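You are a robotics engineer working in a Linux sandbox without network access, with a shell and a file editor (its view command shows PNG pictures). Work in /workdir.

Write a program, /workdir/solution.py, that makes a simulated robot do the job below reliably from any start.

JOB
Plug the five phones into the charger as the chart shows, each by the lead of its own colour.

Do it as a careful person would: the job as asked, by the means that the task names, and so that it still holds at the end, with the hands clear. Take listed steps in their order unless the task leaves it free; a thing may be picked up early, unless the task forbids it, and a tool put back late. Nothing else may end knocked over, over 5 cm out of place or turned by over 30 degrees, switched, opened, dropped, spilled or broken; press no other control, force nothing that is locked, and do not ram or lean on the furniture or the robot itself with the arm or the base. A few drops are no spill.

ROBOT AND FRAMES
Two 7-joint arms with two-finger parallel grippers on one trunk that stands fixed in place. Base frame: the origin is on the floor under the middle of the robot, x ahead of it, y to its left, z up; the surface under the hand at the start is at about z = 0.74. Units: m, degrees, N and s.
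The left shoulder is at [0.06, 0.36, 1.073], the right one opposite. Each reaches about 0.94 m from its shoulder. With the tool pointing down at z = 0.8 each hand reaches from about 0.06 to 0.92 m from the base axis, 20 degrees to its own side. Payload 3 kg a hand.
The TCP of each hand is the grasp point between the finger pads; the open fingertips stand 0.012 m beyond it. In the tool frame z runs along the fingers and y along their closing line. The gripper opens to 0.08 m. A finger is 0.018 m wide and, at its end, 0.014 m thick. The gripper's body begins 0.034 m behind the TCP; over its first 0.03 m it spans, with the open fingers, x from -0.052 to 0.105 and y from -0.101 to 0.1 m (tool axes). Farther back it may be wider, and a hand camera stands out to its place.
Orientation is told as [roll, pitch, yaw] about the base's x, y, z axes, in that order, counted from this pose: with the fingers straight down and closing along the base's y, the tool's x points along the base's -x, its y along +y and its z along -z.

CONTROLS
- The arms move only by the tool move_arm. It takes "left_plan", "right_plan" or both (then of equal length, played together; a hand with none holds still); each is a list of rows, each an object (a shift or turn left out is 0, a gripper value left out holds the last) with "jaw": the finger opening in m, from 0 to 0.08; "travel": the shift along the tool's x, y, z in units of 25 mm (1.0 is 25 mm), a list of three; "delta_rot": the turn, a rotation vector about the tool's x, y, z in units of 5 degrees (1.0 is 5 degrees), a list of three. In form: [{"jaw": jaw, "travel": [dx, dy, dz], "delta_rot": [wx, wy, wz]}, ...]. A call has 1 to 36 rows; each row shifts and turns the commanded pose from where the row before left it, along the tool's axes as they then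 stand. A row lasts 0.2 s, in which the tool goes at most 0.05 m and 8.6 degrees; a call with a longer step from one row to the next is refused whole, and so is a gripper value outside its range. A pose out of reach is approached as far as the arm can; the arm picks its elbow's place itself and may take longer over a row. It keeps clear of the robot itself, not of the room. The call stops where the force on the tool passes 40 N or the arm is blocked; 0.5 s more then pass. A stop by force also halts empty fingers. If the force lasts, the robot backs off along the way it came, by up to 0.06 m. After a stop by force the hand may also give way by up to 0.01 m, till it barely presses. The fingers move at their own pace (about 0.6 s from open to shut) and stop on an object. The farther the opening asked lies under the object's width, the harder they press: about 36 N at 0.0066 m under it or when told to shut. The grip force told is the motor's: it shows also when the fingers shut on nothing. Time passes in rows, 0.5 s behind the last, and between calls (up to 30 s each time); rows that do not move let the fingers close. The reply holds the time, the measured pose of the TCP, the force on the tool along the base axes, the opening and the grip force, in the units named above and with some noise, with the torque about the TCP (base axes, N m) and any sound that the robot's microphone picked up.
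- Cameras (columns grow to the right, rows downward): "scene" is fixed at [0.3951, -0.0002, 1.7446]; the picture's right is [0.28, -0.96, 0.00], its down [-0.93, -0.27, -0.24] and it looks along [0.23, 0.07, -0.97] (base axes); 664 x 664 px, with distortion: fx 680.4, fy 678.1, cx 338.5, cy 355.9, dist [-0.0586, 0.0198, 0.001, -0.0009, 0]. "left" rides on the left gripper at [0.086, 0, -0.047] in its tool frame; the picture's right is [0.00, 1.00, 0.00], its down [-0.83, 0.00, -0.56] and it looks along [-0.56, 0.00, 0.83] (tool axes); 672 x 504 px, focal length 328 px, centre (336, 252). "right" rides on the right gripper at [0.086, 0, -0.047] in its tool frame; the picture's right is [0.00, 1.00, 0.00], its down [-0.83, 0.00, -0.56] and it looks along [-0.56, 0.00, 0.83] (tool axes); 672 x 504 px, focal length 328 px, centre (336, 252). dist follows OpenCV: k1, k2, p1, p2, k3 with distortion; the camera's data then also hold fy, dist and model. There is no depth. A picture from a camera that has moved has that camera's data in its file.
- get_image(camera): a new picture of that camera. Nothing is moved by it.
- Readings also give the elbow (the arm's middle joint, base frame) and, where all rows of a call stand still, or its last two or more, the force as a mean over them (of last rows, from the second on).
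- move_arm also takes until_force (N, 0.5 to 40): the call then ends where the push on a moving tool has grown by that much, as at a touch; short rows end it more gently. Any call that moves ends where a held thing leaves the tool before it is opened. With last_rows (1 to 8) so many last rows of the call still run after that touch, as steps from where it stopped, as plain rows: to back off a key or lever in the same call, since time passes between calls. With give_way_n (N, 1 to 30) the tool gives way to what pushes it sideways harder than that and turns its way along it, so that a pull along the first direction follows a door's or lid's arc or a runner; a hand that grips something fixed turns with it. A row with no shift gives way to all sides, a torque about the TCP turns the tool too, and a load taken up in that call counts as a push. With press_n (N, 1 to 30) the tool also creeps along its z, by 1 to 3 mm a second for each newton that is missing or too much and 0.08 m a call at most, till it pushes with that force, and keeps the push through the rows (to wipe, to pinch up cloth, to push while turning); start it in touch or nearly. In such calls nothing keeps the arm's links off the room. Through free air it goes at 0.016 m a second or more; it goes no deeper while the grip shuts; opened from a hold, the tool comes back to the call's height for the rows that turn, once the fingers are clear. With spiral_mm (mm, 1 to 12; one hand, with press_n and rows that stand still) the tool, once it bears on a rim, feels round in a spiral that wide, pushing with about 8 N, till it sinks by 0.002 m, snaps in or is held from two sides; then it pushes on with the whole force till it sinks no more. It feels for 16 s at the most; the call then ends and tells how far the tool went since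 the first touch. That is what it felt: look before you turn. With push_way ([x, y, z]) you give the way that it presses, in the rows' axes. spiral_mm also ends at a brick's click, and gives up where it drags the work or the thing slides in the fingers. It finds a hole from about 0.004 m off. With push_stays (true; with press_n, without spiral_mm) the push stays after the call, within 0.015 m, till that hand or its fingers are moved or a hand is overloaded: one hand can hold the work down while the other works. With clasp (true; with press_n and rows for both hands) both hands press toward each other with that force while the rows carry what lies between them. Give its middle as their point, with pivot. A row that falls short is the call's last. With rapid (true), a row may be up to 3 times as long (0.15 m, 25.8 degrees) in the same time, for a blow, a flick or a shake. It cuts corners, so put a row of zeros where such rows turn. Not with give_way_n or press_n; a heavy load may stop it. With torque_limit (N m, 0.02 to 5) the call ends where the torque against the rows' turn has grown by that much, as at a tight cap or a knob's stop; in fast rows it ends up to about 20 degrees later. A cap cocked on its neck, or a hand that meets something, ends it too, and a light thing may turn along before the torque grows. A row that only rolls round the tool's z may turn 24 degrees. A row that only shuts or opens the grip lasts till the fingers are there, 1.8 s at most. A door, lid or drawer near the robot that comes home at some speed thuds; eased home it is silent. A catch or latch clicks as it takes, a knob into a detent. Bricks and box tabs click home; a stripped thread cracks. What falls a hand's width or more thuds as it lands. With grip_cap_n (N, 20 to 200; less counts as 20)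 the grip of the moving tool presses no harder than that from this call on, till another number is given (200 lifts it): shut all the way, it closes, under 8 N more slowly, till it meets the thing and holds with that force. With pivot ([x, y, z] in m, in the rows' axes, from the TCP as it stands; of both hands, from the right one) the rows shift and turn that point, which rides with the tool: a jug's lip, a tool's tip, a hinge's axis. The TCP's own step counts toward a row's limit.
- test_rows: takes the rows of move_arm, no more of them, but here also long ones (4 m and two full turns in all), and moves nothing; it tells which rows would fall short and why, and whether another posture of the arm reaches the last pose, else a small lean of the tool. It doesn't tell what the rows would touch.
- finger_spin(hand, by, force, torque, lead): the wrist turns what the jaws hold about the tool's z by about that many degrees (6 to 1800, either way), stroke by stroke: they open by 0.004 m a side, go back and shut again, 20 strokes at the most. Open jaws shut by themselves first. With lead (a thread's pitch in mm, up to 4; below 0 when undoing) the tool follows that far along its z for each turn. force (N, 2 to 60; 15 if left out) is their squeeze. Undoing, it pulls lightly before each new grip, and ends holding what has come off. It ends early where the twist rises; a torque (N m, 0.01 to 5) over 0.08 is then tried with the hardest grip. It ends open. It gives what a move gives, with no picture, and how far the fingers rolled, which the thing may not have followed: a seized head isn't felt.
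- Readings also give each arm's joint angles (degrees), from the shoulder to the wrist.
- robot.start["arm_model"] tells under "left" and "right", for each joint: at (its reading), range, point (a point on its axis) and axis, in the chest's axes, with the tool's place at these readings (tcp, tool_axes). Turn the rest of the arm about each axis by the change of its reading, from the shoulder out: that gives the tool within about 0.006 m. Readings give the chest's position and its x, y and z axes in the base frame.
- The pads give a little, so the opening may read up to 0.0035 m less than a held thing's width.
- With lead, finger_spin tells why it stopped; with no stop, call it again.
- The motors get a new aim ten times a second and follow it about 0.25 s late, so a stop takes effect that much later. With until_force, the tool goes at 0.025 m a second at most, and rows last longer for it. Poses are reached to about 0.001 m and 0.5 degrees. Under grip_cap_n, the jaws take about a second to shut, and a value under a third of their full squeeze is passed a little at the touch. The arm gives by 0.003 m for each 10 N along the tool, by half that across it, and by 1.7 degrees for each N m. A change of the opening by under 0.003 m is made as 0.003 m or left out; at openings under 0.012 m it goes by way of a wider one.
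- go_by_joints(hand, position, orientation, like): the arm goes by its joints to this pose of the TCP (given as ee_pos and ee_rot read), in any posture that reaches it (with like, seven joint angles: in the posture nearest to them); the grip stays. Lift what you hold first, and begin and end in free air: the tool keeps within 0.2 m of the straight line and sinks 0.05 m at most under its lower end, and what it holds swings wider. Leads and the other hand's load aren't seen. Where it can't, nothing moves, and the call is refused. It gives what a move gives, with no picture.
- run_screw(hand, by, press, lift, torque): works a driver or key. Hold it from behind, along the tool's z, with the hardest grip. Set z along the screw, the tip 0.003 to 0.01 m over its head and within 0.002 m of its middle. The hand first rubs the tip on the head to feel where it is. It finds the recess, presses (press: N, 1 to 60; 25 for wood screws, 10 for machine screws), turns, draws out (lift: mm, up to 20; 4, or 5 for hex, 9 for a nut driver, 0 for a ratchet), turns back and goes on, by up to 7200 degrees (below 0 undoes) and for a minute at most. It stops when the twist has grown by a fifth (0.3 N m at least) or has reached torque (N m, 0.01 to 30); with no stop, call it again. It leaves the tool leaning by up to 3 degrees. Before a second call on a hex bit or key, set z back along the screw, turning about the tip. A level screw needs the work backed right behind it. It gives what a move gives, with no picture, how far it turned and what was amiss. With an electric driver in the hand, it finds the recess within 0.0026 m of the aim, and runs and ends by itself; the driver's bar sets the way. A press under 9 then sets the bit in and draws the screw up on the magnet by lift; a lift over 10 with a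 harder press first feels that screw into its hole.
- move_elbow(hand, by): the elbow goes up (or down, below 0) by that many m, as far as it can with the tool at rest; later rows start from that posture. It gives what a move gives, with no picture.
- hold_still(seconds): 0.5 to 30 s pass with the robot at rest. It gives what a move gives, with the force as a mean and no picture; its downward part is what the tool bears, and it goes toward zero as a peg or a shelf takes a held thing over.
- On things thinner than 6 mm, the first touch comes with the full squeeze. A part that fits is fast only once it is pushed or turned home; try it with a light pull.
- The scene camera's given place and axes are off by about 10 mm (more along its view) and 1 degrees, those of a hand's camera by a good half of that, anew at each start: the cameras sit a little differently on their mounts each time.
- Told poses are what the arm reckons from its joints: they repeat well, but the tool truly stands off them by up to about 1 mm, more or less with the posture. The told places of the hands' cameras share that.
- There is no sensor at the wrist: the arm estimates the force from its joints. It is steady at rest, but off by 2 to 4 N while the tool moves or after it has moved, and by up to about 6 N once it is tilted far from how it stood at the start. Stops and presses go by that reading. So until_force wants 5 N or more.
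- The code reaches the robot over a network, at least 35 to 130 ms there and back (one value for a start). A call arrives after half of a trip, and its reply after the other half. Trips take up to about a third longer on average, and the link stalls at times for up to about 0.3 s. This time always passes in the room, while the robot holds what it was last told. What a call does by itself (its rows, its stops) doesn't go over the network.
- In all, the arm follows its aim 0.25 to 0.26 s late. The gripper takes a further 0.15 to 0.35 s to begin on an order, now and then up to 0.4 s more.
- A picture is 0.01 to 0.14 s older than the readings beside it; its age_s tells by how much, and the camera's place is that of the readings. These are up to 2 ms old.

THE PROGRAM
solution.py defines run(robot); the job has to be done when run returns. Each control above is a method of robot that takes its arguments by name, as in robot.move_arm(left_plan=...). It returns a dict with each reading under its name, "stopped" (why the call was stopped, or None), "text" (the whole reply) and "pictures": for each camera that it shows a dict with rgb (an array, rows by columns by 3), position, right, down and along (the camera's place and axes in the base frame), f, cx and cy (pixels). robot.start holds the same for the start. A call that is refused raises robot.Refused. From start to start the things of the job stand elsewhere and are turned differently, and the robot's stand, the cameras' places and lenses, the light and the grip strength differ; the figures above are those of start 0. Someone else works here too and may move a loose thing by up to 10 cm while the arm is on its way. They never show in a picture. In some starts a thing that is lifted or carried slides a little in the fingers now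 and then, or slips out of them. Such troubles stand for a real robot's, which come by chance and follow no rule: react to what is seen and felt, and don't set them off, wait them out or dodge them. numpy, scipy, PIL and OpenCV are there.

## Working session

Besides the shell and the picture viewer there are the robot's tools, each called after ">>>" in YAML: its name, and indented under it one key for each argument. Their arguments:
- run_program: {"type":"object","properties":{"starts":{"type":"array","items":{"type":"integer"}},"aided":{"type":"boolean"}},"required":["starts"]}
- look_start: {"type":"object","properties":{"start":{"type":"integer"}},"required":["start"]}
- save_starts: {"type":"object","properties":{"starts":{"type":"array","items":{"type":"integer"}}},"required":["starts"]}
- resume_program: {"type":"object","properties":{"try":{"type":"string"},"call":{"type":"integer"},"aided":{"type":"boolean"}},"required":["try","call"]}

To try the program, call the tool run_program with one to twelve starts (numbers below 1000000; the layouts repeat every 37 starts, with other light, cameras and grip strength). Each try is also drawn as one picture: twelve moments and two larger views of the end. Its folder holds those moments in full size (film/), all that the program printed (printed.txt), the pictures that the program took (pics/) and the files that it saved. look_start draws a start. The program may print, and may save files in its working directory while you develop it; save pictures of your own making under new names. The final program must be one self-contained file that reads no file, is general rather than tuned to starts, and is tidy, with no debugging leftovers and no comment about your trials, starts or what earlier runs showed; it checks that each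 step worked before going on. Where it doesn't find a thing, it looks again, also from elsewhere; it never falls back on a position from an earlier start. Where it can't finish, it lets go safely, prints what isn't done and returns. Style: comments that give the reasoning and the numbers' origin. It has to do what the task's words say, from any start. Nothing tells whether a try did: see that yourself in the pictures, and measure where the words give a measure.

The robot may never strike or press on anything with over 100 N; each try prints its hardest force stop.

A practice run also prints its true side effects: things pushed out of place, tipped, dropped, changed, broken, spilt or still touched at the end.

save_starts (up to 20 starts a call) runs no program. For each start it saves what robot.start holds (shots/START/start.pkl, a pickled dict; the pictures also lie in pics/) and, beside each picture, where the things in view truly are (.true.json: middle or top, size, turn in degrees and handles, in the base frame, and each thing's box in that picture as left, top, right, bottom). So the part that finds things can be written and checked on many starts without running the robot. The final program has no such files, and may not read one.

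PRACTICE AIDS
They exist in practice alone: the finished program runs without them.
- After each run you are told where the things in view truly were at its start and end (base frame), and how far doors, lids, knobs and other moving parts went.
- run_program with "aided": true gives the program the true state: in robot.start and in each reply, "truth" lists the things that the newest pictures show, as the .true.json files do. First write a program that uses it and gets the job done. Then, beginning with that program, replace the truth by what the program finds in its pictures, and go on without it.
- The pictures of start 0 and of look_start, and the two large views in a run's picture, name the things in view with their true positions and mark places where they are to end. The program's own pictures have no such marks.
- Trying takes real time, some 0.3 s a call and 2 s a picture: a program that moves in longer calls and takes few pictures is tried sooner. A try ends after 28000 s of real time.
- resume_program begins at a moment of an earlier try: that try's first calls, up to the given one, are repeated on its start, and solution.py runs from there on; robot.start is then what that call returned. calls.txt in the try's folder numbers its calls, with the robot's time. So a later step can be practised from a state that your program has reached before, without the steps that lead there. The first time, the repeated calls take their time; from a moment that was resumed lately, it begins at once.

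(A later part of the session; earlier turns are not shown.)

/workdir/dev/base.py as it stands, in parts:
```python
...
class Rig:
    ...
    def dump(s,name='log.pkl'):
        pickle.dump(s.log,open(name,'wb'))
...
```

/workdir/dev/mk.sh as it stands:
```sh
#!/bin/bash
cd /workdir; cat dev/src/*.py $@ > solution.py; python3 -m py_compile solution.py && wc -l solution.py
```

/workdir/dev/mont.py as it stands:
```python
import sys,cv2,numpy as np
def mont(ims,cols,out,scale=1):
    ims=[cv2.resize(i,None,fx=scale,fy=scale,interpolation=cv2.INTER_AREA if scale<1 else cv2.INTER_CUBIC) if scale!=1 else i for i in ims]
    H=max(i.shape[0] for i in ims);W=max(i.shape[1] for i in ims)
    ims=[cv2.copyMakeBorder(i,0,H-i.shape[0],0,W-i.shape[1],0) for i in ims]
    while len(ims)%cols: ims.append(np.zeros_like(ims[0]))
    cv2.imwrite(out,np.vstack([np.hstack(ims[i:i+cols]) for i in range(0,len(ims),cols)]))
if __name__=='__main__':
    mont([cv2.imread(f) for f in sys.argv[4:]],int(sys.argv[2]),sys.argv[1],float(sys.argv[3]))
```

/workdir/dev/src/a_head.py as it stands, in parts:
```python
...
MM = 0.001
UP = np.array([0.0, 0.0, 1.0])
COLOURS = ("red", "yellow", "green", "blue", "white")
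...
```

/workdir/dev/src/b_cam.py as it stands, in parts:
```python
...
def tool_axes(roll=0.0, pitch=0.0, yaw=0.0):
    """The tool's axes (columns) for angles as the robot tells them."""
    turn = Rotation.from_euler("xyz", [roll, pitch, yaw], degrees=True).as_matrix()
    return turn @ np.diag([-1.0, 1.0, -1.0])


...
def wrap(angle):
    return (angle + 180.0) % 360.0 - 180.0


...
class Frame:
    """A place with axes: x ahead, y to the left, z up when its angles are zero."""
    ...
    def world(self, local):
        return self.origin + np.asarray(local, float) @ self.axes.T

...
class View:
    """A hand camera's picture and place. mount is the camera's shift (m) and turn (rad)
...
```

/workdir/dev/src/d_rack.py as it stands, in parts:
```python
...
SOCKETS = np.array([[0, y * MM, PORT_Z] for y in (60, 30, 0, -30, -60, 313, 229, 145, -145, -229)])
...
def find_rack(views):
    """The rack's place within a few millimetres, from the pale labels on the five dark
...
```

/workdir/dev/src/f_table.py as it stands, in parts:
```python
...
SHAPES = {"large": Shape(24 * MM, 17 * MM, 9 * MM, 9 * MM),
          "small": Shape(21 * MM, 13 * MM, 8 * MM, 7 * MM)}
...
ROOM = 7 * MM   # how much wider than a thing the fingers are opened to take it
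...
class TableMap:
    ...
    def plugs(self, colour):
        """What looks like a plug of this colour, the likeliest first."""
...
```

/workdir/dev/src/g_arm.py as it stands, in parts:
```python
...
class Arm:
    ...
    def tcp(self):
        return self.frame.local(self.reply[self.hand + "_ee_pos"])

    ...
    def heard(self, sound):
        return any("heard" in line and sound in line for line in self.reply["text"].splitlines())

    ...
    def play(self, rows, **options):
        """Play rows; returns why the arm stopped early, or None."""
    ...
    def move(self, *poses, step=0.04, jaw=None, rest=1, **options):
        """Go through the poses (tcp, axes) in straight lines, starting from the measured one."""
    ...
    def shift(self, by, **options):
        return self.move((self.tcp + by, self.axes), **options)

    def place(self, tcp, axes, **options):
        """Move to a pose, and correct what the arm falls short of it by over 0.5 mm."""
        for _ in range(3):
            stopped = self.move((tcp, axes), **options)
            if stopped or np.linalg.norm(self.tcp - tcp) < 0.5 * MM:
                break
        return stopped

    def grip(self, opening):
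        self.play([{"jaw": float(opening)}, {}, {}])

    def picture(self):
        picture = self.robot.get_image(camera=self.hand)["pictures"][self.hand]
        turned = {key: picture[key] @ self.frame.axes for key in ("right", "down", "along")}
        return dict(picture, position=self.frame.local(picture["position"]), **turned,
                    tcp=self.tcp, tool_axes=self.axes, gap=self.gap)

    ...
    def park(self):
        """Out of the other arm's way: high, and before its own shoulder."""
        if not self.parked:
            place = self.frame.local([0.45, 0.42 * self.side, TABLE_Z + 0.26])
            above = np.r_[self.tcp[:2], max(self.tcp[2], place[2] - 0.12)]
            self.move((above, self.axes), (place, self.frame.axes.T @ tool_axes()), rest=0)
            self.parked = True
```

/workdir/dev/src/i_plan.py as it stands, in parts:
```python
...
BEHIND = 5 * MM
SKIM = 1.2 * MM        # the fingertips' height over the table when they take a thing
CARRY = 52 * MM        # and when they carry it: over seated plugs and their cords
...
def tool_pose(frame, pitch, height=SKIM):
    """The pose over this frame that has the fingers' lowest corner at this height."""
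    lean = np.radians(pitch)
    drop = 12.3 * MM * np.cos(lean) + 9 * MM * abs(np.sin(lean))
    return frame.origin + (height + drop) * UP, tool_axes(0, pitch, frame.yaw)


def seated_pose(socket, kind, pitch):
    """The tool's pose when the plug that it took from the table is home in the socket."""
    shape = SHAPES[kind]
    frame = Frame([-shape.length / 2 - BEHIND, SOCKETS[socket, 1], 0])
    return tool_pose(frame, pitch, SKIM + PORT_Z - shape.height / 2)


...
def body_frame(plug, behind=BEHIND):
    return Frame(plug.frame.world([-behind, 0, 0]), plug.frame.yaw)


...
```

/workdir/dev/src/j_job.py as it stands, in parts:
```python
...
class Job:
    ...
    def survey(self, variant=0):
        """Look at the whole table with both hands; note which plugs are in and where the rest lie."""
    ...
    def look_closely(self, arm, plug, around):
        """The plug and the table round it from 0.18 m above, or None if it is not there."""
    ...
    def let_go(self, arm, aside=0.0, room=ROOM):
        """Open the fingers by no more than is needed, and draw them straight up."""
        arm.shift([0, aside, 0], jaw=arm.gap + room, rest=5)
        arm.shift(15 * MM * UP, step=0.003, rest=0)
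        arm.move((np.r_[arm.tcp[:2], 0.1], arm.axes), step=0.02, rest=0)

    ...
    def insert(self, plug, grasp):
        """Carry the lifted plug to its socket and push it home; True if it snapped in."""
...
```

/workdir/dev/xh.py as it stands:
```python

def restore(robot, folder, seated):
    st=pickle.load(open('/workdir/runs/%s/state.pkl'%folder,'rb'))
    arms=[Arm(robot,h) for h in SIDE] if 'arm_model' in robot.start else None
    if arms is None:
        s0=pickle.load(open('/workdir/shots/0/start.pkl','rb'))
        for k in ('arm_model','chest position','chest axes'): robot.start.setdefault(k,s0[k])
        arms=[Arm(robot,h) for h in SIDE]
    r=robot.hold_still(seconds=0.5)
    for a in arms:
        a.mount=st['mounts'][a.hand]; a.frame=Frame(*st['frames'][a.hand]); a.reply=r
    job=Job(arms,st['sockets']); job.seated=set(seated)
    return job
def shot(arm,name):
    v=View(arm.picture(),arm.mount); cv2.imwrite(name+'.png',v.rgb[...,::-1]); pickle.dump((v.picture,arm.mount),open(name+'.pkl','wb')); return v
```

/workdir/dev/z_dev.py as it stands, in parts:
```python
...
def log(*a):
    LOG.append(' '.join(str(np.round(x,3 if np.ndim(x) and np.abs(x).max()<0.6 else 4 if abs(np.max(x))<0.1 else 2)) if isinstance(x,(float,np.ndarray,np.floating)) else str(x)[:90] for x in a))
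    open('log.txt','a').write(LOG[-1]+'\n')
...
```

View /tmp/m.png

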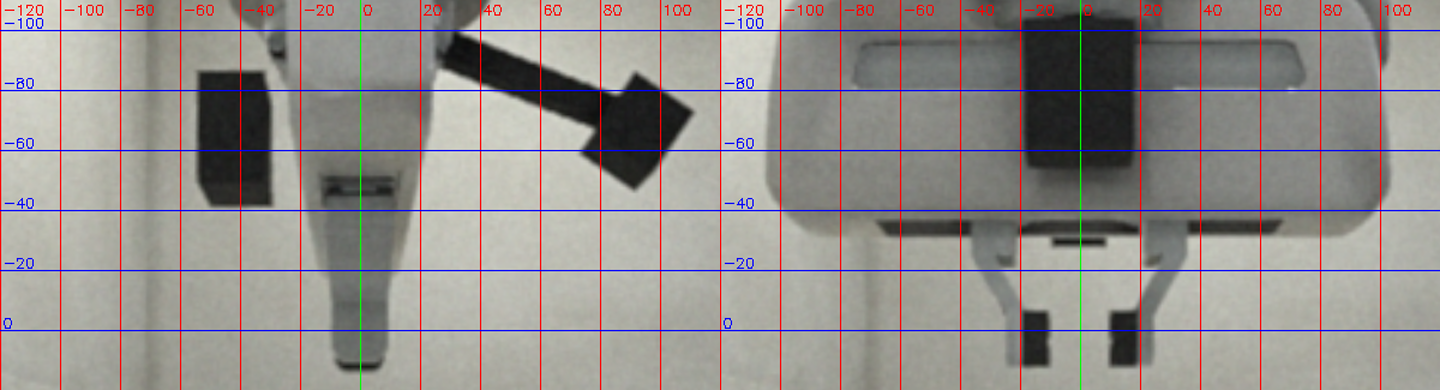

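View /tmp/m2.png

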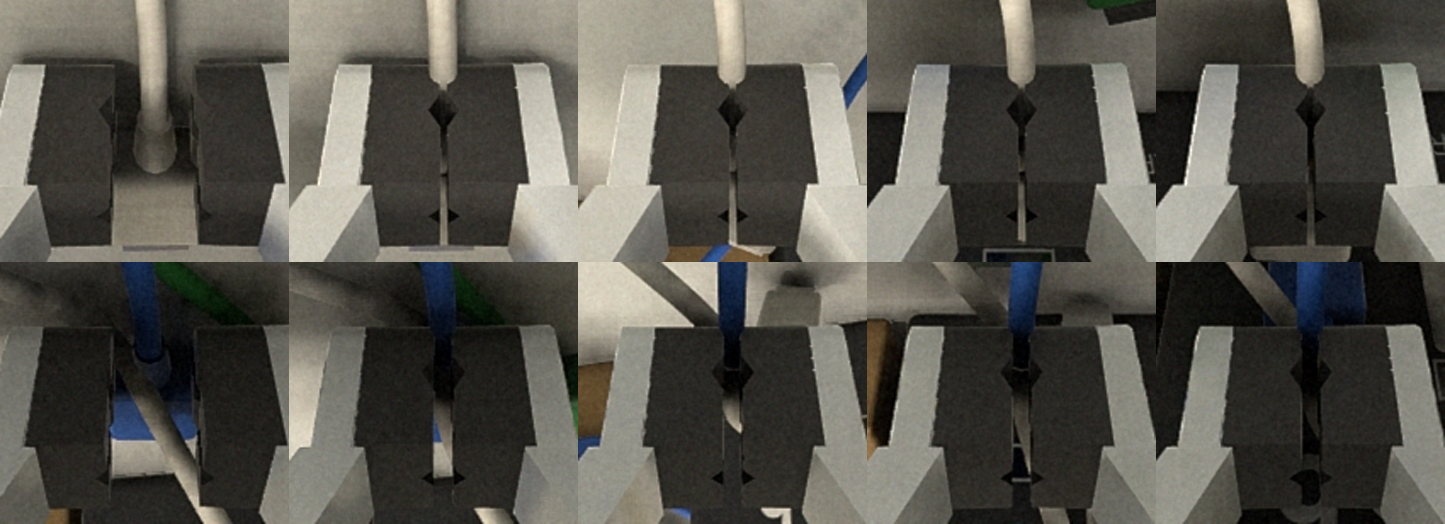

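```bash
cd /workdir && ls runs/013_start8/pics | head -8; ls runs/013_start8/pics | wc -l; cat runs/013_start8/pics/$(ls runs/013_start8/pics | grep json | sed -n 60p) | cut -c1-600; grep -n "== survey" runs/013_start8/log.txt | awk '{print $3, $NF}' | tr '\n' ';'; grep -n "== survey" runs/013_start10/log.txt | awk '{print $3, $NF}' | tr '\n' ';'; cat dev/lib.py
```

```text
000_left.json
000_left.png
000_right.json
000_right.png
000_scene.json
000_scene.png
005_left.json
005_left.png
212
{"position": [0.5724, 0.2438, 1.0255], "right": [-0.002, 1.0, 0.0005], "down": [0.9387, 0.0017, 0.3448], "along": [0.3448, 0.0011, -0.9387], "f": 327.5, "cx": 336.0, "cy": 252.0, "age_s": 0.028}
0 72;1 109;2 146;3 180;4 213;5 248;6 280;7 316;8 349;9 385;10 414;11 450;12 508;13 576;14 610;15 650;16 679;17 734;18 761;19 790;20 820;21 849;22 875;23 904;24 963;25 996;26 1045;27 1047;28 1052;0 72;1 113;2 149;3 181;4 216;5 252;6 283;7 320;8 354;9 417;10 454;11 486;12 553;13 585;14 610;15 652;16 716;17 748;18 778;19 818;20 858;21 888;22 918;23 947;24 977;25 1008;26 1010;27 1015;import glob,pickle,sys,os
sys.path.insert(0,'/workdir/dev')
from mont import mont
for _f in sorted(glob.glob('/workdir/dev/src/*.py')): exec(compile(open(_f).read(),_f,'exec'))
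np.set_printoptions(precision=4,suppress=True,linewidth=160)
def oldlog(d):
    out={}
    for tag,h,r,l in pickle.load(open(d+'/log.pkl','rb')):
        p=dict(r['pictures'][h],tcp=np.array(l[h+'_ee_pos']),tool_axes=tool_axes(*l[h+'_ee_rot']),gap=l[h+'_finger_gap'],truth=r.get('truth'))
        out.setdefault(h,{}).setdefault(tag,[]).append(p)
    return out
def load10():
    out={}
    for d in sorted(glob.glob('/workdir/runs/010_*')):
        out[int(d.split('start')[1])]=pickle.load(open(d+'/log.pkl','rb'))
    return out
def local_view(p,o):
    F=Frame(o['rack'][0]-[0,0,PORT_Z],o['rack'][1])
    q=dict(p,position=F.local(p['position']),tcp=F.local(p['tcp']),tool_axes=F.axes.T@p['tool_axes'],**{k:p[k]@F.axes for k in('right','down','along')})
    v=View(q,o['mount']); v.frame=F; return v
```

```bash
cd /workdir && cat > dev/near.py <<'E'
# near.py out run:move ... : crops of the near look of these moves
import sys,re,cv2,glob,json,numpy as np
sys.path.insert(0,'/workdir/dev')
from mont import mont
ims=[]
for a in sys.argv[2:]:
    d,k=a.split(':'); d='runs/'+d
    t=[int(l.split()[-1]) for l in open(d+'/log.txt') if l.startswith('== survey')][int(k)]
    calls=[(int(l.split()[0]),float(l.split()[1])) for l in open(d+'/calls.txt') if 'get_image' in l]
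    c=[c for c,tt in calls if tt>t+1.2+0][0:]
    # skip the survey's second picture
    last=max(c for c,tt in calls if tt<t+1.0+2.6 and tt>t-1)
    c=[x for x,_ in calls if x>last][0]
    f=glob.glob(d+'/pics/%03d_*.png'%(c+1)) or glob.glob(d+'/pics/%03d_*.png'%c)
    im=cv2.imread(f[0])[120:420,180:490]; cv2.putText(im,a[4:],(3,14),0,.5,(255,0,255),1); ims.append(im)
mont(ims,4,sys.argv[1],1.25)
E
python3 dev/near.py /tmp/m.png 013_start8:11 013_start8:12 013_start8:16 013_start8:25 013_start10:8 013_start10:11 013_start10:15 013_start2:22
```

```text
Traceback (most recent call last):
  File "/workdir/dev/near.py", line 15, in <module>
    im=cv2.imread(f[0])[120:420,180:490]; cv2.putText(im,a[4:],(3,14),0,.5,(255,0,255),1); ims.append(im)
                  ~^^^
IndexError: list index out of range
```

View /tmp/m.png

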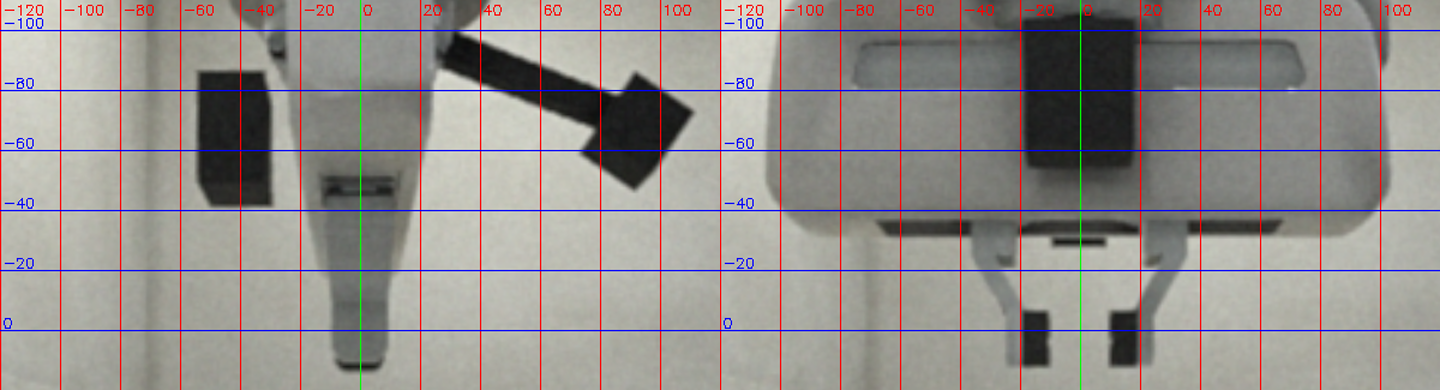

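```bash
cd /workdir && ls runs/013_start8/pics | grep png | tr '\n' ' ' | cut -c1-700; grep get_image runs/013_start8/calls.txt | awk '{print $1}' | tr '\n' ' ' | cut -c1-300; grep -c get_image runs/013_start8/calls.txt
```

```text
000_left.png 000_right.png 000_scene.png 005_left.png 007_left.png 009_left.png 013_right.png 015_right.png 018_right.png 022_left.png 024_left.png 026_left.png 029_left.png 031_left.png 035_right.png 038_right.png 040_right.png 042_right.png 044_right.png 048_left.png 052_right.png 056_left.png 059_right.png 063_left.png 083_left.png 086_right.png 090_right.png 107_right.png 109_left.png 113_left.png 132_left.png 134_right.png 138_right.png 151_right.png 154_left.png 157_left.png 175_left.png 178_right.png 181_left.png 195_left.png 197_right.png 200_left.png 218_left.png 220_right.png 223_right.png 237_right.png 239_left.png 242_right.png 260_right.png 263_left.png 266_left.png 279_left.png
4 6 8 11 13 15 18 20 22 24 26 29 31 33 35 37 40 43 46 48 51 67 69 72 86 88 91 107 109 112 124 126 129 145 147 150 162 164 167 183 185 188 200 202 205 222 224 227 239 241 244 246 258 260 263 284 286 289 311 313 316 332 334 337 355 357 360 372 374 377 396 398 401 413 415 418 430 432 435 447 449 452 46
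103
```

```bash
cd /workdir && python3 - <<'E'
s=open('dev/near.py').read()
s=s.replace("f=glob.glob(d+'/pics/%03d_*.png'%(c+1)) or glob.glob(d+'/pics/%03d_*.png'%c)","f=[sorted(glob.glob(d+'/pics/*.png'),key=lambda n:int(n.split('/')[-1].split('_')[0]))[3+[x for x,_ in calls].index(c)]]")
open('dev/near.py','w').write(s)
E
python3 dev/near.py /tmp/m.png 013_start8:11 013_start8:12 013_start8:16 013_start8:25 013_start10:8 013_start10:11 013_start10:15 013_start2:22
```

```text
(no output)
```

View /tmp/m.png

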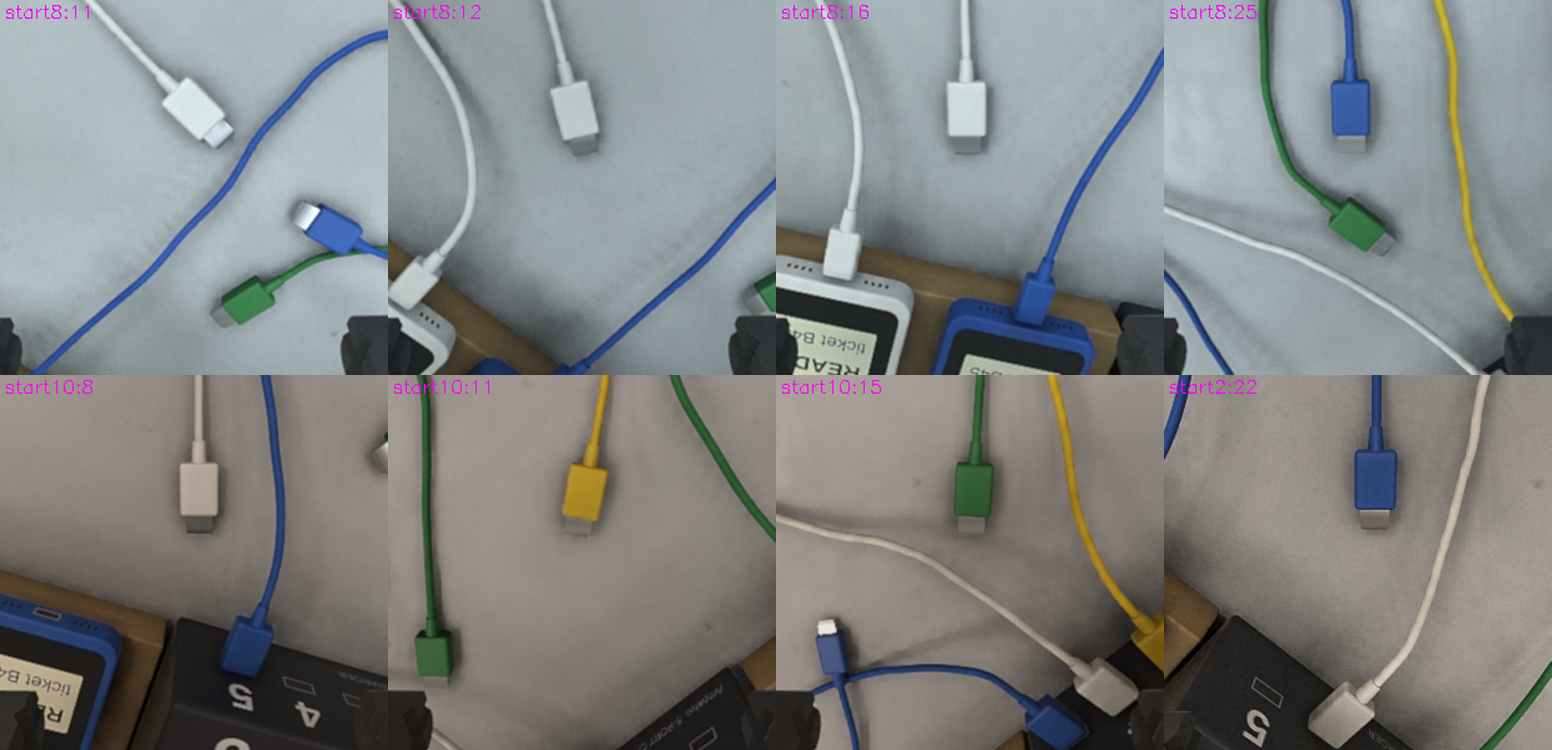

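```bash
cd /workdir && cat >> dev/xh.py <<'E'
def tru(arm,name):
    r=arm.robot.get_image(camera='scene')
    r2=arm.robot.get_image(camera=arm.hand)
    for t in r2.get('truth',[])+r.get('truth',[]):
        if t['name']==name: return {k:v for k,v in t.items() if k not in('name','box','size')}
def force(arm):
    arm.reply=arm.robot.hold_still(seconds=0.6); return np.array(arm.reply[arm.hand+'_wrist_force'])
E
cat > dev/x2.py <<'E'

def run(robot):
    job=restore(robot,'013_start7',[0,5,6,7,8,9]); L,R=job.arms
    L.park()
    home,axes=seated_pose(1,'large',-10)
    p=home+[0,-3*MM,0]
    R.move((p+[0,0,0.05],axes),jaw=0.016,rest=3); R.place(p,axes,step=0.005)
    f0=force(R); print(R.gap,tru(R,'red large plug'))
    for k in range(14):
        R.shift([0,0.6*MM,0],rest=2); f=force(R)-f0
        r=R.robot.get_image(camera='right'); t=[t for t in r['truth'] if t['name']=='red large plug']
        print(np.round((R.tcp-home)/MM,1),np.round(f,1),[list(x.values())[1:5:2] for x in t],R.heard('pop'))
    R.shift([0,-8*MM,0],rest=3); print(tru(R,'red large plug'))
    R.shift([0,0,0.06]); print(tru(R,'red large plug'))
E
dev/mk.sh dev/z_dev.py dev/xh.py dev/x2.py
```

```text
1227 solution.py
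```

>>> resume_program:
  try: "013_start7"
  call: 188
  aided: true

```text
start 7: the program ran to its end; ended at 369 s after 56 calls; force stops 0; side effects: none; picture: runs/015_start7/film.png
truly, at the start (base frame, m): red charging lead middle [0.549, 0.193, 0.742]; red small plug middle [0.683, 0.174, 0.744], turned -112.0 degrees; red large plug middle [0.66, 0.115, 0.744], turned -112.0 degrees; yellow charging lead middle [0.484, 0.044, 0.742]; yellow small plug middle [0.62, 0.041, 0.744], turned -105.0 degrees; yellow large plug middle [0.604, -0.021, 0.744], turned -105.0 degrees; green charging lead middle [0.533, -0.203, 0.743]; green small plug middle [0.629, -0.102, 0.744], turned -58.0 degrees; green large plug middle [0.656, -0.159, 0.744], turned -58.0 degrees; blue charging lead middle [0.545, -0.28, 0.743]; blue small plug middle [0.678, -0.27, 0.744], turned -77.0 degrees; blue large plug middle [0.662, -0.208, 0.744], turned -70.0 degrees; white charging lead middle [0.542, -0.41, 0.742]; white small plug middle [0.673, -0.373, 0.744], turned -61.0 degrees; white large plug middle [0.642, -0.317, 0.744], turned -61.0 degrees; boxed battery middle [0.649, 0.36, 0.748], turned -90.0 degrees
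truly, at the end (base frame, m): red charging lead middle [0.61, 0.032, 0.758]; red small plug middle [0.726, 0.157, 0.774], turned -90.0 degrees; red large plug middle [0.726, -0.095, 0.774], turned -91.0 degrees; yellow charging lead middle [0.558, 0.083, 0.749]; yellow small plug middle [0.726, 0.073, 0.774], turned -90.0 degrees; yellow large plug middle [0.604, -0.022, 0.744], turned -110.0 degrees; green charging lead middle [0.58, -0.098, 0.75]; green small plug middle [0.726, -0.011, 0.774], turned -90.0 degrees; green large plug middle [0.677, -0.167, 0.744], turned -72.0 degrees; blue charging lead middle [0.57, -0.252, 0.75]; blue small plug middle [0.725, -0.301, 0.774], turned -90.0 degrees; blue large plug middle [0.664, -0.2, 0.745], turned -109.0 degrees; white charging lead middle [0.574, -0.429, 0.749]; white small plug middle [0.726, -0.385, 0.774], turned -90.0 degrees; white large plug middle [0.621, -0.335, 0.744], turned -63.0 degrees; charging chart middle [0.98, -0.167, 0.847], turned -89.0 degrees
truly, parts that move: brown box right side turns from 90 (shut) to 0 (open) degrees: 0 at the start, 0 to 0 on the way, 0 at the end
0.0156 {'centre': [0.727, -0.096, 0.774], 'yaw': -90.0, 'tilt': 90, 'foot_top_z': [0.769, 0.779]}
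[-0.7 -2.8 -1.1] [0.5 0.  0. ] [[[0.727, -0.096, 0.774], -90.0]] False
[-0.1 -2.1 -0.9] [ 0.4 -0.1 -0.3] [[[0.727, -0.096, 0.774], -90.0]] False
[-0.8 -1.2 -0.9] [ 1.  -0.8  0. ] [[[0.727, -0.096, 0.774], -90.0]] False
[-0.3 -0.8 -0.7] [ 0.5 -1.  -0.6] [[[0.727, -0.096, 0.774], -90.0]] False
[-0.3 -0.8 -0.7] [ 0.4 -1.1 -0.6] [[[0.727, -0.096, 0.774], -90.0]] False
[-0.1  0.2 -0.8] [ 0.3 -3.4  0.1] [[[0.727, -0.096, 0.774], -90.0]] False
[-0.1  0.2 -0.8] [ 0.3 -3.3  0. ] [[[0.727, -0.096, 0.774], -90.0]] False
[-0.1  0.4 -0.8] [-0.2 -4.4  0.2] [[[0.727, -0.096, 0.774], -90.0]] False
[-0.1  0.4 -0.8] [ 0.  -4.4  0.2] [[[0.726, -0.096, 0.774], -90.0]] False
[-0.3  1.  -0.7] [-0.4 -6.3  0.6] [[[0.726, -0.096, 0.774], -91.0]] False
[-0.3  1.  -0.7] [-0.6 -6.2  0.5] [[[0.726, -0.096, 0.774], -91.0]] False
[-0.4  1.2 -0.7] [-0.4 -7.   0.7] [[[0.726, -0.095, 0.774], -91.0]] False
[-0.4  1.5 -0.7] [-2.2 -8.4  1.3] [[[0.726, -0.095, 0.774], -92.0]] False
[-0.4  1.5 -0.7] [-2.3 -8.4  1.1] [[[0.726, -0.095, 0.774], -92.0]] False
{'centre': [0.726, -0.095, 0.774], 'yaw': -91.0, 'tilt': 90, 'foot_top_z': [0.769, 0.779]}
{'centre': [0.726, -0.095, 0.774], 'yaw': -91.0, 'tilt': 90, 'foot_top_z': [0.769, 0.779]}
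```

```bash
cd /workdir && cat >> dev/xh.py <<'E'
def pick(job,arm,key,pitch=-10,behind=BEHIND,height=SKIM):
    job.survey(); plug=job.plugs[key]
    plug,table=job.look_closely(arm,plug,plug.frame)
    fr=body_frame(plug,behind); tcp,axes=tool_pose(fr,pitch,height)
    arm.move((tcp+CARRY*UP,axes),jaw=SHAPES[key[1]].width+ROOM,rest=2)
    print('down',arm.move((tcp+12*MM*UP,axes),step=0.005,until_force=12),arm.move((tcp,axes),step=0.002,until_force=12),np.round((arm.tcp-tcp)/MM,1))
    arm.grip(0); print('gap',arm.gap)
    arm.shift([-0.02,0,0.055],step=0.012,rest=2)
def rel(arm,home): return np.round((arm.tcp-home)/MM,1).tolist()
E
cat > dev/x3.py <<'E'

def run(robot):
    job=restore(robot,'013_start7',[0,5,6,7,8,9]); L,R=job.arms
    pick(job,R,('white','large'))
    for port,dy in ((3,0),(1,0),(1,-1.2)):
        home,axes=seated_pose(port,'large',-10)
        R.move((np.r_[home[0]-0.025,home[1]-3*MM*(port==1),R.tcp[2]],axes),step=0.02)
        R.place(home+[-0.025,-3*MM*(port==1),0],axes,step=0.005)
        R.move((home+[-0.012,-3*MM*(port==1),0],axes),step=0.003)
        R.move((home+[-0.012,dy*MM,0],axes),step=0.001,rest=2)
        shot(R,'in%d_%d'%(port,dy))
        print('port',port,dy,rel(R,home),force(R)); f0=force(R); out=[]
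        for k in range(16):
            st=R.play([{'travel':(R.axes[0]*1.5*MM/0.025).tolist()},{},{},{}]); f=np.array(R.reply['right_wrist_force'])-f0
            out.append('%s %s'%(rel(R,home),np.round(f).astype(int).tolist()))
            if R.heard('snap') or st or f[0]<-28: out.append('SNAP' if R.heard('snap') else 'stop'); break
        print('; '.join(out).replace(', ',' '))
        R.move((home+[-0.025,0,0],axes),step=0.002); print(R.heard('pop'),rel(R,home))
        R.shift([0,0,0.03])
E
dev/mk.sh dev/z_dev.py dev/xh.py dev/x3.py
```

```text
1241 solution.py
```

>>> resume_program:
  try: "013_start7"
  call: 188
  aided: true

```text
start 7: the program ran to its end; ended at 421 s after 70 calls; force stops 0; side effects: ch white b is still touched; picture: runs/016_start7/film.png
truly, at the start (base frame, m): red charging lead middle [0.549, 0.193, 0.742]; red small plug middle [0.683, 0.174, 0.744], turned -112.0 degrees; red large plug middle [0.66, 0.115, 0.744], turned -112.0 degrees; yellow charging lead middle [0.484, 0.044, 0.742]; yellow small plug middle [0.62, 0.041, 0.744], turned -105.0 degrees; yellow large plug middle [0.604, -0.021, 0.744], turned -105.0 degrees; green charging lead middle [0.533, -0.203, 0.743]; green small plug middle [0.629, -0.102, 0.744], turned -58.0 degrees; green large plug middle [0.656, -0.159, 0.744], turned -58.0 degrees; blue charging lead middle [0.545, -0.28, 0.743]; blue small plug middle [0.678, -0.27, 0.744], turned -77.0 degrees; blue large plug middle [0.662, -0.208, 0.744], turned -70.0 degrees; white charging lead middle [0.542, -0.41, 0.742]; white small plug middle [0.673, -0.373, 0.744], turned -61.0 degrees; white large plug middle [0.642, -0.317, 0.744], turned -61.0 degrees; boxed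 battery middle [0.649, 0.36, 0.748], turned -90.0 degrees
truly, at the end (base frame, m): red charging lead middle [0.61, 0.033, 0.758]; red small plug middle [0.726, 0.157, 0.774], turned -90.0 degrees; red large plug middle [0.726, -0.095, 0.774], turned -92.0 degrees; yellow charging lead middle [0.558, 0.083, 0.749]; yellow small plug middle [0.726, 0.073, 0.774], turned -90.0 degrees; yellow large plug middle [0.604, -0.022, 0.744], turned -110.0 degrees; green charging lead middle [0.58, -0.097, 0.75]; green small plug middle [0.726, -0.011, 0.774], turned -90.0 degrees; green large plug middle [0.678, -0.167, 0.744], turned -72.0 degrees; blue charging lead middle [0.57, -0.252, 0.749]; blue small plug middle [0.725, -0.301, 0.774], turned -91.0 degrees; blue large plug middle [0.665, -0.2, 0.745], turned -110.0 degrees; white charging lead middle [0.602, -0.259, 0.765]; white small plug middle [0.726, -0.385, 0.774], turned -90.0 degrees; white large plug middle [0.704, -0.127, 0.803], turned -90.0 degrees; charging chart middle [0.98, -0.167, 0.847], turned -89.0 degrees
truly, parts that move: brown box right side turns from 90 (shut) to 0 (open) degrees: 0 at the start, 0 to 0 on the way, 0 at the end
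down None None [-0.6 -0.8  0. ]
gap 0.016
port 3 0 [-11.9, 0.1, -0.5] [-1.   1.9  0.7]
[-10.2 0.1 -0.5] [0 0 0]; [-9.2 0.4 0.1] [0 1 0]; [-8.5 0.3 -0.1] [-2 1 0]; [-7.6 0.3 0.3] [-4 1 0]; [-7.1 0.2 0.2] [-9 0 3]; [-5.9 0.1 0.2] [-9 -1 4]; [-5.4 0.1 0.3] [-12 -2 4]; [-1.7 0.1 0.1] [-8 -2 2]; SNAP
True [-22.5, 0.6, -1.1]
port 1 0 [-12.3, -0.3, 0.2] [-1.9 -2.3 -0.7]
[-11.6 -0.4 0.1] [-2 0 1]; [-10.2 -0.4 0.0] [-3 0 2]; [-9.3 0.0 0.3] [-4 0 4]; [-8.3 -0.2 0.2] [-5 0 2]; [-7.4 -0.3 0.3] [-9 -1 3]; [-6.9 -0.3 0.3] [-12 -1 4]; [-5.6 -0.1 0.3] [-14 -2 5]; [-5.2 -0.1 0.3] [-16 -2 5]; [-4.4 0.0 0.4] [-19 -3 6]; [-1.1 -0.1 0.4] [-12 -2 5]; SNAP
True [-21.9, 0.4, -0.3]
port 1 -1.2 [-11.8, -1.1, 0.0] [-0.4  0.8  1.3]
[-10.2 -1.1 0.1] [0 0 -1]; [-9.0 -1.0 0.0] [-2 1 -2]; [-8.6 -0.6 -0.1] [-5 3 -3]; [-7.7 -0.3 -0.4] [-6 1 -1]; [-6.4 -0.2 -0.2] [-9 2 -2]; [-5.4 -0.2 -0.3] [-11 1 -1]; [-5.1 -0.1 -0.2] [-15 0 0]; [-2.0 -0.2 0.0] [-10 0 0]; SNAP
True [-22.6, -1.0, -0.2]
```

```bash
cd /workdir && cat >> dev/xh.py <<'E'
def shove(arm,home,extra=14):
    x=arm.tcp[0]
    st=arm.move((np.r_[home[0]+extra*MM,arm.tcp[1:]],arm.axes),step=0.002,until_force=28,rest=0)
    print(' shove',rel(arm,home),np.round(arm.reply[arm.hand+'_wrist_force']),arm.heard('snap'),arm.heard('pop'),(st or '')[:60]); return arm.heard('snap')
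def F(arm): return np.round(arm.reply[arm.hand+'_wrist_force']).astype(int).tolist()
E
cat > dev/x4.py <<'E'

def run(robot):
    job=restore(robot,'013_start7',[0,5,6,7,8,9]); L,R=job.arms
    pick(job,L,('yellow','large'),height=4.5*MM)
    home,axes=seated_pose(2,'large',-10); home=home+[0,0,3.3*MM]
    L.move((np.r_[home[0]-0.025,home[1],L.tcp[2]],axes),step=0.02); L.place(home+[-0.015,0,0],axes,step=0.005)
    print(rel(L,home)); ok=shove(L,home); job.let_go(L); job.seated.add(2)
    pick(job,R,('white','large'))
    home,axes=seated_pose(1,'large',-10)
    # corner of left finger, outer front, at the plug's level
    def pose(cx,cy,yaw):
        f=Frame([0,0,0],yaw); c=f.world([9*MM,22.3*MM,0])
        return np.array([cx*MM-c[0],SOCKETS[1,1]+cy*MM-c[1],home[2]]),tool_axes(0,-10,yaw)
    p,a=pose(-30,19,-9)
    R.move((np.r_[p[:2],R.tcp[2]],a),step=0.02); R.place(p,a,step=0.005); print('p0',rel(R,home),F(R))
    print(R.move(pose(-21,19,-9),step=0.002,until_force=10,rest=2),rel(R,home),F(R))
    R.play([{}]*3,press_n=12,push_way=R.axes[1].tolist()); print('side',rel(R,home),F(R),R.heard('pop')); shot(R,'side')
    print(tru(R,'red large plug'))
    R.play([{'delta_rot':(R.axes[2]*1.5/5).tolist()}]*6+[{}],pivot=(np.array([0.009,0.022,0])@R.axes).tolist(),press_n=12,push_way=R.axes[1].tolist()); print('turn',rel(R,home),F(R),R.reply['right_ee_rot'],R.heard('pop')); shot(R,'turn')
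    R.move((np.r_[R.tcp[0],home[1:]],axes),step=0.001,rest=2); print('centre',rel(R,home),F(R),R.reply['right_ee_rot'])
    ok=shove(R,home); shot(R,'in')
    R.shift([0,0,0],jaw=R.gap+3*MM,rest=5); print('open',R.gap,R.heard('pop'),F(R))
    R.shift(15*MM*UP,step=0.003,rest=0); print(R.heard('pop')); R.shift([0,0,0.05]); job.seated.add(1)
    pick(job,R,('blue','large'),pitch=-25)
    home,axes=seated_pose(4,'large',-25)
    R.move((np.r_[home[0]-0.025,home[1],R.tcp[2]],axes),step=0.02); R.place(home+[-0.015,0,0],axes,step=0.005)
    print(rel(R,home)); ok=shove(R,home); job.let_go(R); job.seated.add(4)
    job.survey()
E
dev/mk.sh dev/z_dev.py dev/xh.py dev/x4.py
```

```text
1255 solution.py
```

>>> resume_program:
  try: "013_start7"
  call: 188
  aided: true

```text
start 7: the program ran to its end; ended at 440 s after 73 calls; force stops 0; side effects: none; picture: runs/017_start7/film.png
truly, at the start (base frame, m): red charging lead middle [0.549, 0.193, 0.742]; red small plug middle [0.683, 0.174, 0.744], turned -112.0 degrees; red large plug middle [0.66, 0.115, 0.744], turned -112.0 degrees; yellow charging lead middle [0.484, 0.044, 0.742]; yellow small plug middle [0.62, 0.041, 0.744], turned -105.0 degrees; yellow large plug middle [0.604, -0.021, 0.744], turned -105.0 degrees; green charging lead middle [0.533, -0.203, 0.743]; green small plug middle [0.629, -0.102, 0.744], turned -58.0 degrees; green large plug middle [0.656, -0.159, 0.744], turned -58.0 degrees; blue charging lead middle [0.545, -0.28, 0.743]; blue small plug middle [0.678, -0.27, 0.744], turned -77.0 degrees; blue large plug middle [0.662, -0.208, 0.744], turned -70.0 degrees; white charging lead middle [0.542, -0.41, 0.742]; white small plug middle [0.673, -0.373,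 0.744], turned -61.0 degrees; white large plug middle [0.642, -0.317, 0.744], turned -61.0 degrees; boxed battery middle [0.649, 0.36, 0.748], turned -90.0 degrees
truly, at the end (base frame, m): red charging lead middle [0.609, 0.045, 0.756]; red small plug middle [0.726, 0.157, 0.774], turned -90.0 degrees; red large plug middle [0.722, -0.087, 0.772], turned -130.0 degrees; yellow charging lead middle [0.607, 0.008, 0.753]; yellow small plug middle [0.726, 0.073, 0.774], turned -90.0 degrees; yellow large plug middle [0.709, -0.127, 0.745], turned -146.0 degrees; green charging lead middle [0.578, -0.089, 0.748]; green small plug middle [0.726, -0.011, 0.774], turned -90.0 degrees; green large plug middle [0.677, -0.174, 0.744], turned -82.0 degrees; blue charging lead middle [0.569, -0.251, 0.749]; blue small plug middle [0.725, -0.301, 0.774], turned -90.0 degrees; blue large plug middle [0.661, -0.193, 0.745], turned -109.0 degrees; white charging lead middle [0.611, -0.256, 0.757]; white small plug middle [0.726, -0.385, 0.774], turned -90.0 degrees; white large plug middle [0.727, -0.126, 0.774], turned -90.0 degrees; boxed battery middle [0.649, 0.36, 0.748], turned -90.0 degrees
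truly, parts that move: brown box right side turns from 90 (shut) to 0 (open) degrees: 0 at the start, 0 to 0 on the way, 0 at the end; brown box right front ear turns from 90 (shut) to 0 (open) degrees: -0 at the start, -0 to -0 on the way, -0 at the end
down None None [ 0.6 -0.7  0.8]
gap 0.0158
[-15.4, 0.4, 0.3]
 shove [-7.9, 1.3, 0.9] [-2. -1.  0.] False False 
down None None [-0.5  0.7  0.1]
gap 0.016
p0 [-25.6, -1.7, -0.2] [-1, 1, 0]
None [-15.8, -1.2, 0.6] [-2, 1, -2]
side [-17.8, 6.0, 0.1] [-8, -7, 1] False
{'centre': [0.725, -0.094, 0.774], 'yaw': -100.0, 'tilt': 91, 'foot_top_z': [0.769, 0.779]}
turn [-15.8, 18.8, 0.0] [-7, 0, -1] [-0.1, -9.9, 0.4] True
centre [-13.6, 0.4, 0.0] [0, 2, 1] [0.3, -10.1, -0.3]
 shove [-0.4, 0.3, 0.1] [-4.  2. -1.] True False stopped in row 13 (right hand): the force on the tool change
open 0.019 False [-2, 2, 0]
False
down None stopped in row 6 (right hand): the force on the tool changed by as much as was asked; the commanded pose now lies on the row's line, as far along as the tool got [ 0.1 -0.5  7.3]
gap 0.0156
[-14.7, 0.0, 0.1]
 shove [4.0, -0.2, -0.2] [-4.  1.  1.] False False stopped in row 15 (right hand): the force on the tool change
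```

```bash
cd /workdir && python3 - <<'E'
import json,glob,numpy as np
t=json.load(open('shots/7/pics/000_scene.true.json'))
t=t if isinstance(t,list) else t.get('things',t)
for x in t: print({k:v for k,v in x.items() if k!='box'}) if ('red' in x['name'] or 'charg' in x['name'] and 'lead' not in x['name']) else None
print([x['name'] for x in t])
E
```

```text
{'name': 'red charging lead', 'centre': [0.549, 0.193, 0.742], 'corners': [[0.462, 0.204, 0.742], [0.637, 0.124, 0.744], [0.662, 0.182, 0.744], [0.478, 0.248, 0.742]], 'top_z': 0.744}
{'name': 'red small plug', 'centre': [0.683, 0.174, 0.744], 'size': [0.013, 0.008, 0.028], 'yaw': -112.0, 'tilt': 90, 'foot_top_z': [0.74, 0.748]}
{'name': 'red large plug', 'centre': [0.66, 0.115, 0.744], 'size': [0.017, 0.009, 0.033], 'yaw': -112.0, 'tilt': 90, 'foot_top_z': [0.74, 0.749]}
['red charging lead', 'red small plug', 'red large plug', 'yellow charging lead', 'yellow small plug', 'yellow large plug', 'green charging lead', 'green small plug', 'green large plug', 'blue charging lead', 'blue small plug', 'blue large plug', 'white charging lead', 'white small plug', 'white large plug', 'boxed battery']
```

```bash
cd /workdir && sed -n 1,60p dev/src/d_rack.py
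```

```text
# ---------------------------------------------------------------- the rack

# The rack's frame: origin on the table under port 3, x into the rack, y to the left.
# Sockets 0 to 4 are the charger's ports 1 to 5, sockets 5 to 9 the phones from the left.
PORT_Z, PHONE_TOP, CHARGER_TOP = 33.8 * MM, 41.3 * MM, 62.8 * MM
SOCKETS = np.array([[0, y * MM, PORT_Z] for y in (60, 30, 0, -30, -60, 313, 229, 145, -145, -229)])
CHARGER_HALF = 88 * MM
RACK_RIGHT, RACK_LEFT = -270 * MM, 354 * MM


def find_rack(views):
    """The rack's place within a few millimetres, from the pale labels on the five dark
    screens and the dark charger between them. None if that pattern is not in view."""
    cell = 2 * MM
    xs, ys = np.arange(0.45, 1.1, cell), np.arange(-0.75, 0.75, cell)
    x, y = np.moveaxis(grid(np.arange(0, 0.1, cell), np.arange(RACK_RIGHT, RACK_LEFT, cell)), -1, 0)
    aside = np.abs(y[..., None] - SOCKETS[5:, 1]).min(axis=-1)
    # A label is 44 by 32 mm and begins 20 mm from the phone's port.
    label = (aside < 0.020) & (abs(x - 0.036) < 0.014)
    screen = (aside < 0.026) & ((abs(x - 0.072) < 0.016) | (abs(x - 0.013) < 0.004))
    dark = screen | ((abs(y) < 0.05) & (abs(x - 0.08) < 0.015))
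    pattern = (label / label.sum() - dark / dark.sum()).astype(np.float32)
    best = (0.0, None)
    for yaw in np.arange(-15, 15.1, 1.0):
        turned = Frame([0, 0, TABLE_Z + PHONE_TOP], yaw)
        points = turned.world(grid(xs, ys, [0.0])[:, :, 0])
        total, count = 0.0, 0
        for view in views:
            light = np.log(view.grey() + 10)
            light = np.clip(light - np.median(light), -0.8, 0.2) + 0.3
            total = total + lookup(light, view.project(points))
            count = count + view.sees(points)
        mean = (total / np.maximum(count, 1)).astype(np.float32)
        _, score, _, (col, row) = cv2.minMaxLoc(cv2.matchTemplate(mean, pattern, cv2.TM_CCORR))
        if score > best[0]:
            origin = turned.world([xs[row], ys[col] - RACK_RIGHT, -PHONE_TOP])
            best = (score, Frame(origin, yaw))
    # The whole pattern scores about 0.8; shifted by one phone it scores under 0.5.
    return best[1] if best[0] > 0.5 else None


def find_socket(view, rack, socket, reach):
    """The pixel of a socket's middle, looked for within reach of its expected place."""
    cell = 0.2 * MM
    on_charger = socket < 5
    # Every socket is a dark opening with a pale rim 0.7 mm wide.
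    half = np.array([2.95, 6.7] if on_charger else [2.0, 4.8]) * MM
    nz, ny = np.ceil((half + 1.8 * MM) / cell).astype(int)
    cells = np.abs(grid(np.arange(-nz, nz + 1), np.arange(-ny, ny + 1))) * cell
    outside = (cells - half).max(axis=-1)
    rim = (outside > 0) & (outside < 0.7 * MM)
    dark = (outside < -0.2 * MM) & (outside > -1.2 * MM)
    if on_charger:
        dark |= (outside > 0.9 * MM) & (outside < 1.8 * MM)
    pattern = (rim / rim.sum() - dark / dark.sum()).astype(np.float32)
    more = int(reach / cell)
    zs, ys = (np.arange(-n - more, n + more + 1) * cell for n in (nz, ny))
    points = rack.world(SOCKETS[socket] + grid(zs, ys, [0.0])[:, :, 0, ::-1])
    uv = view.project(points)
```

```bash
cd /workdir && cat > dev/t11.py <<'E'
from lib import *
import json
out={}
for s in range(37):
    st=pickle.load(open(f'/workdir/shots/{s}/start.pkl','rb'))
    p=st['pictures']['scene']
    rack=find_rack([View(p,np.zeros(6))])
    T={}
    for f in glob.glob(f'/workdir/shots/{s}/pics/*.true.json'):
        t=json.load(open(f)); t=t if isinstance(t,list) else t.get('things',t)
        for x in t: T[x['name']]=x
    ro=rack.origin if rack else np.array([np.nan]*3)
    rx=min((0.684,0.734,0.784),key=lambda v:abs(v-ro[0])); o=np.array([rx,ro[1],0.74])
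    row={}
    for c in COLOURS:
        for k in ('small','large'):
            x=T.get(f'{c} {k} plug')
            if x:
                yaw=wrap(x['yaw']+90); f=Frame(np.array(x['centre'])-o,yaw); q=f.world([-SHAPES[k].tongue/2,0,0]); row[c,k]=(q[0],q[1],yaw)
    out[s]=(o,row,{c:(np.array(T[c+' charging lead']['corners'])-o) for c in COLOURS if c+' charging lead' in T})
    print(s,'%.0f/%.0f %.0f'%(ro[0]*1e3,rx*1e3,ro[1]*1e3),'|'.join(' '.join('%d,%d'%(row[c,k][0]*-1e3,row[c,k][1]*1e3) if (c,k) in row else '-' for k in('small','large'))+' %d'%row.get((c,'large'),(0,0,999))[2] for c in COLOURS))
pickle.dump(out,open('/workdir/dev/layouts.pkl','wb'))
E
cd dev && python3 t11.py
```

```text
0 778/784 -30 17,331 47,274 -27|186,118 175,55 10|89,116 94,52 -4|27,-108 37,-44 9|65,-253 64,-189 -1
1 748/734 8 23,282 61,230 -35|72,161 77,98 -4|49,42 32,-20 16|76,-146 77,-82 4|148,-258 141,-202 -30
2 770/784 -101 108,316 123,254 -13|158,105 178,44 -17|82,85 126,37 -29|70,-98 39,-42 -29|68,-279 63,-215 -4
3 655/684 5 70,297 94,238 -22|105,193 96,130 9|29,44 46,-16 -15|99,-107 121,-47 19|31,-266 19,-203 -12
4 772/784 -164 161,315 133,248 40|47,249 73,190 -23|47,139 23,80 23|100,-18 107,42 7|68,-170 34,-117 -35
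5 772/784 -110 179,226 166,164 12|48,195 28,135 19|72,80 51,19 22|36,-95 47,-33 9|159,-139 160,-75 4
6 692/684 336 13,28 43,-26 -28|-64,-42 -70,-106 5|-9,-210 20,-265 -28|-1,-434 -26,-375 -24|-19,-555 -11,-491 6Traceback (most recent call last):
  File "/workdir/dev/t11.py", line 21, in <module>
    print(s,'%.0f/%.0f %.0f'%(ro[0]*1e3,rx*1e3,ro[1]*1e3),'|'.join(' '.join('%d,%d'%(row[c,k][0]*-1e3,row[c,k][1]*1e3) if (c,k) in row else '-' for k in('small','large'))+' %d'%row.get((c,'large'),(0,0,999))[2] for c in COLOURS))
                                                          ~~~~~~~~^^^^^^^^^^^^^^^^^^^^^^^^^^^^^^^^^^^^^^^^^^^^^^^^^^^^^^^^^^^^^^^^^^^^^^^^^^^^^^^^^^^^^^^^^^^^^^^^^^^^^^^^^^^^^^^^^^^^^^^^^^^^^^^^^^^^^^^^^^^^^^^^^^^^^^^^^^^^^^^^^^
  File "/workdir/dev/t11.py", line 21, in <genexpr>
    print(s,'%.0f/%.0f %.0f'%(ro[0]*1e3,rx*1e3,ro[1]*1e3),'|'.join(' '.join('%d,%d'%(row[c,k][0]*-1e3,row[c,k][1]*1e3) if (c,k) in row else '-' for k in('small','large'))+' %d'%row.get((c,'large'),(0,0,999))[2] for c in COLOURS))
                                                                   ~~~~~~~~^^^^^^^^^^^^^^^^^^^^^^^^^^^^^^^^^^^^^^^^^^^^^^^^^^^^^^^^^^^^^^^^^^^^^^^^^^^^^^^^^^^^^^^^^^^^^^^
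  File "/workdir/dev/t11.py", line 21, in <genexpr>
    print(s,'%.0f/%.0f %.0f'%(ro[0]*1e3,rx*1e3,ro[1]*1e3),'|'.join(' '.join('%d,%d'%(row[c,k][0]*-1e3,row[c,k][1]*1e3) if (c,k) in row else '-' for k in('small','large'))+' %d'%row.get((c,'large'),(0,0,999))[2] for c in COLOURS))
                                                                            ~~~~~~~^~~~~~~~~~~~~~~~~~~~~~~~~~~~~~~~~~~
ValueError: cannot convert float NaN to integer
```

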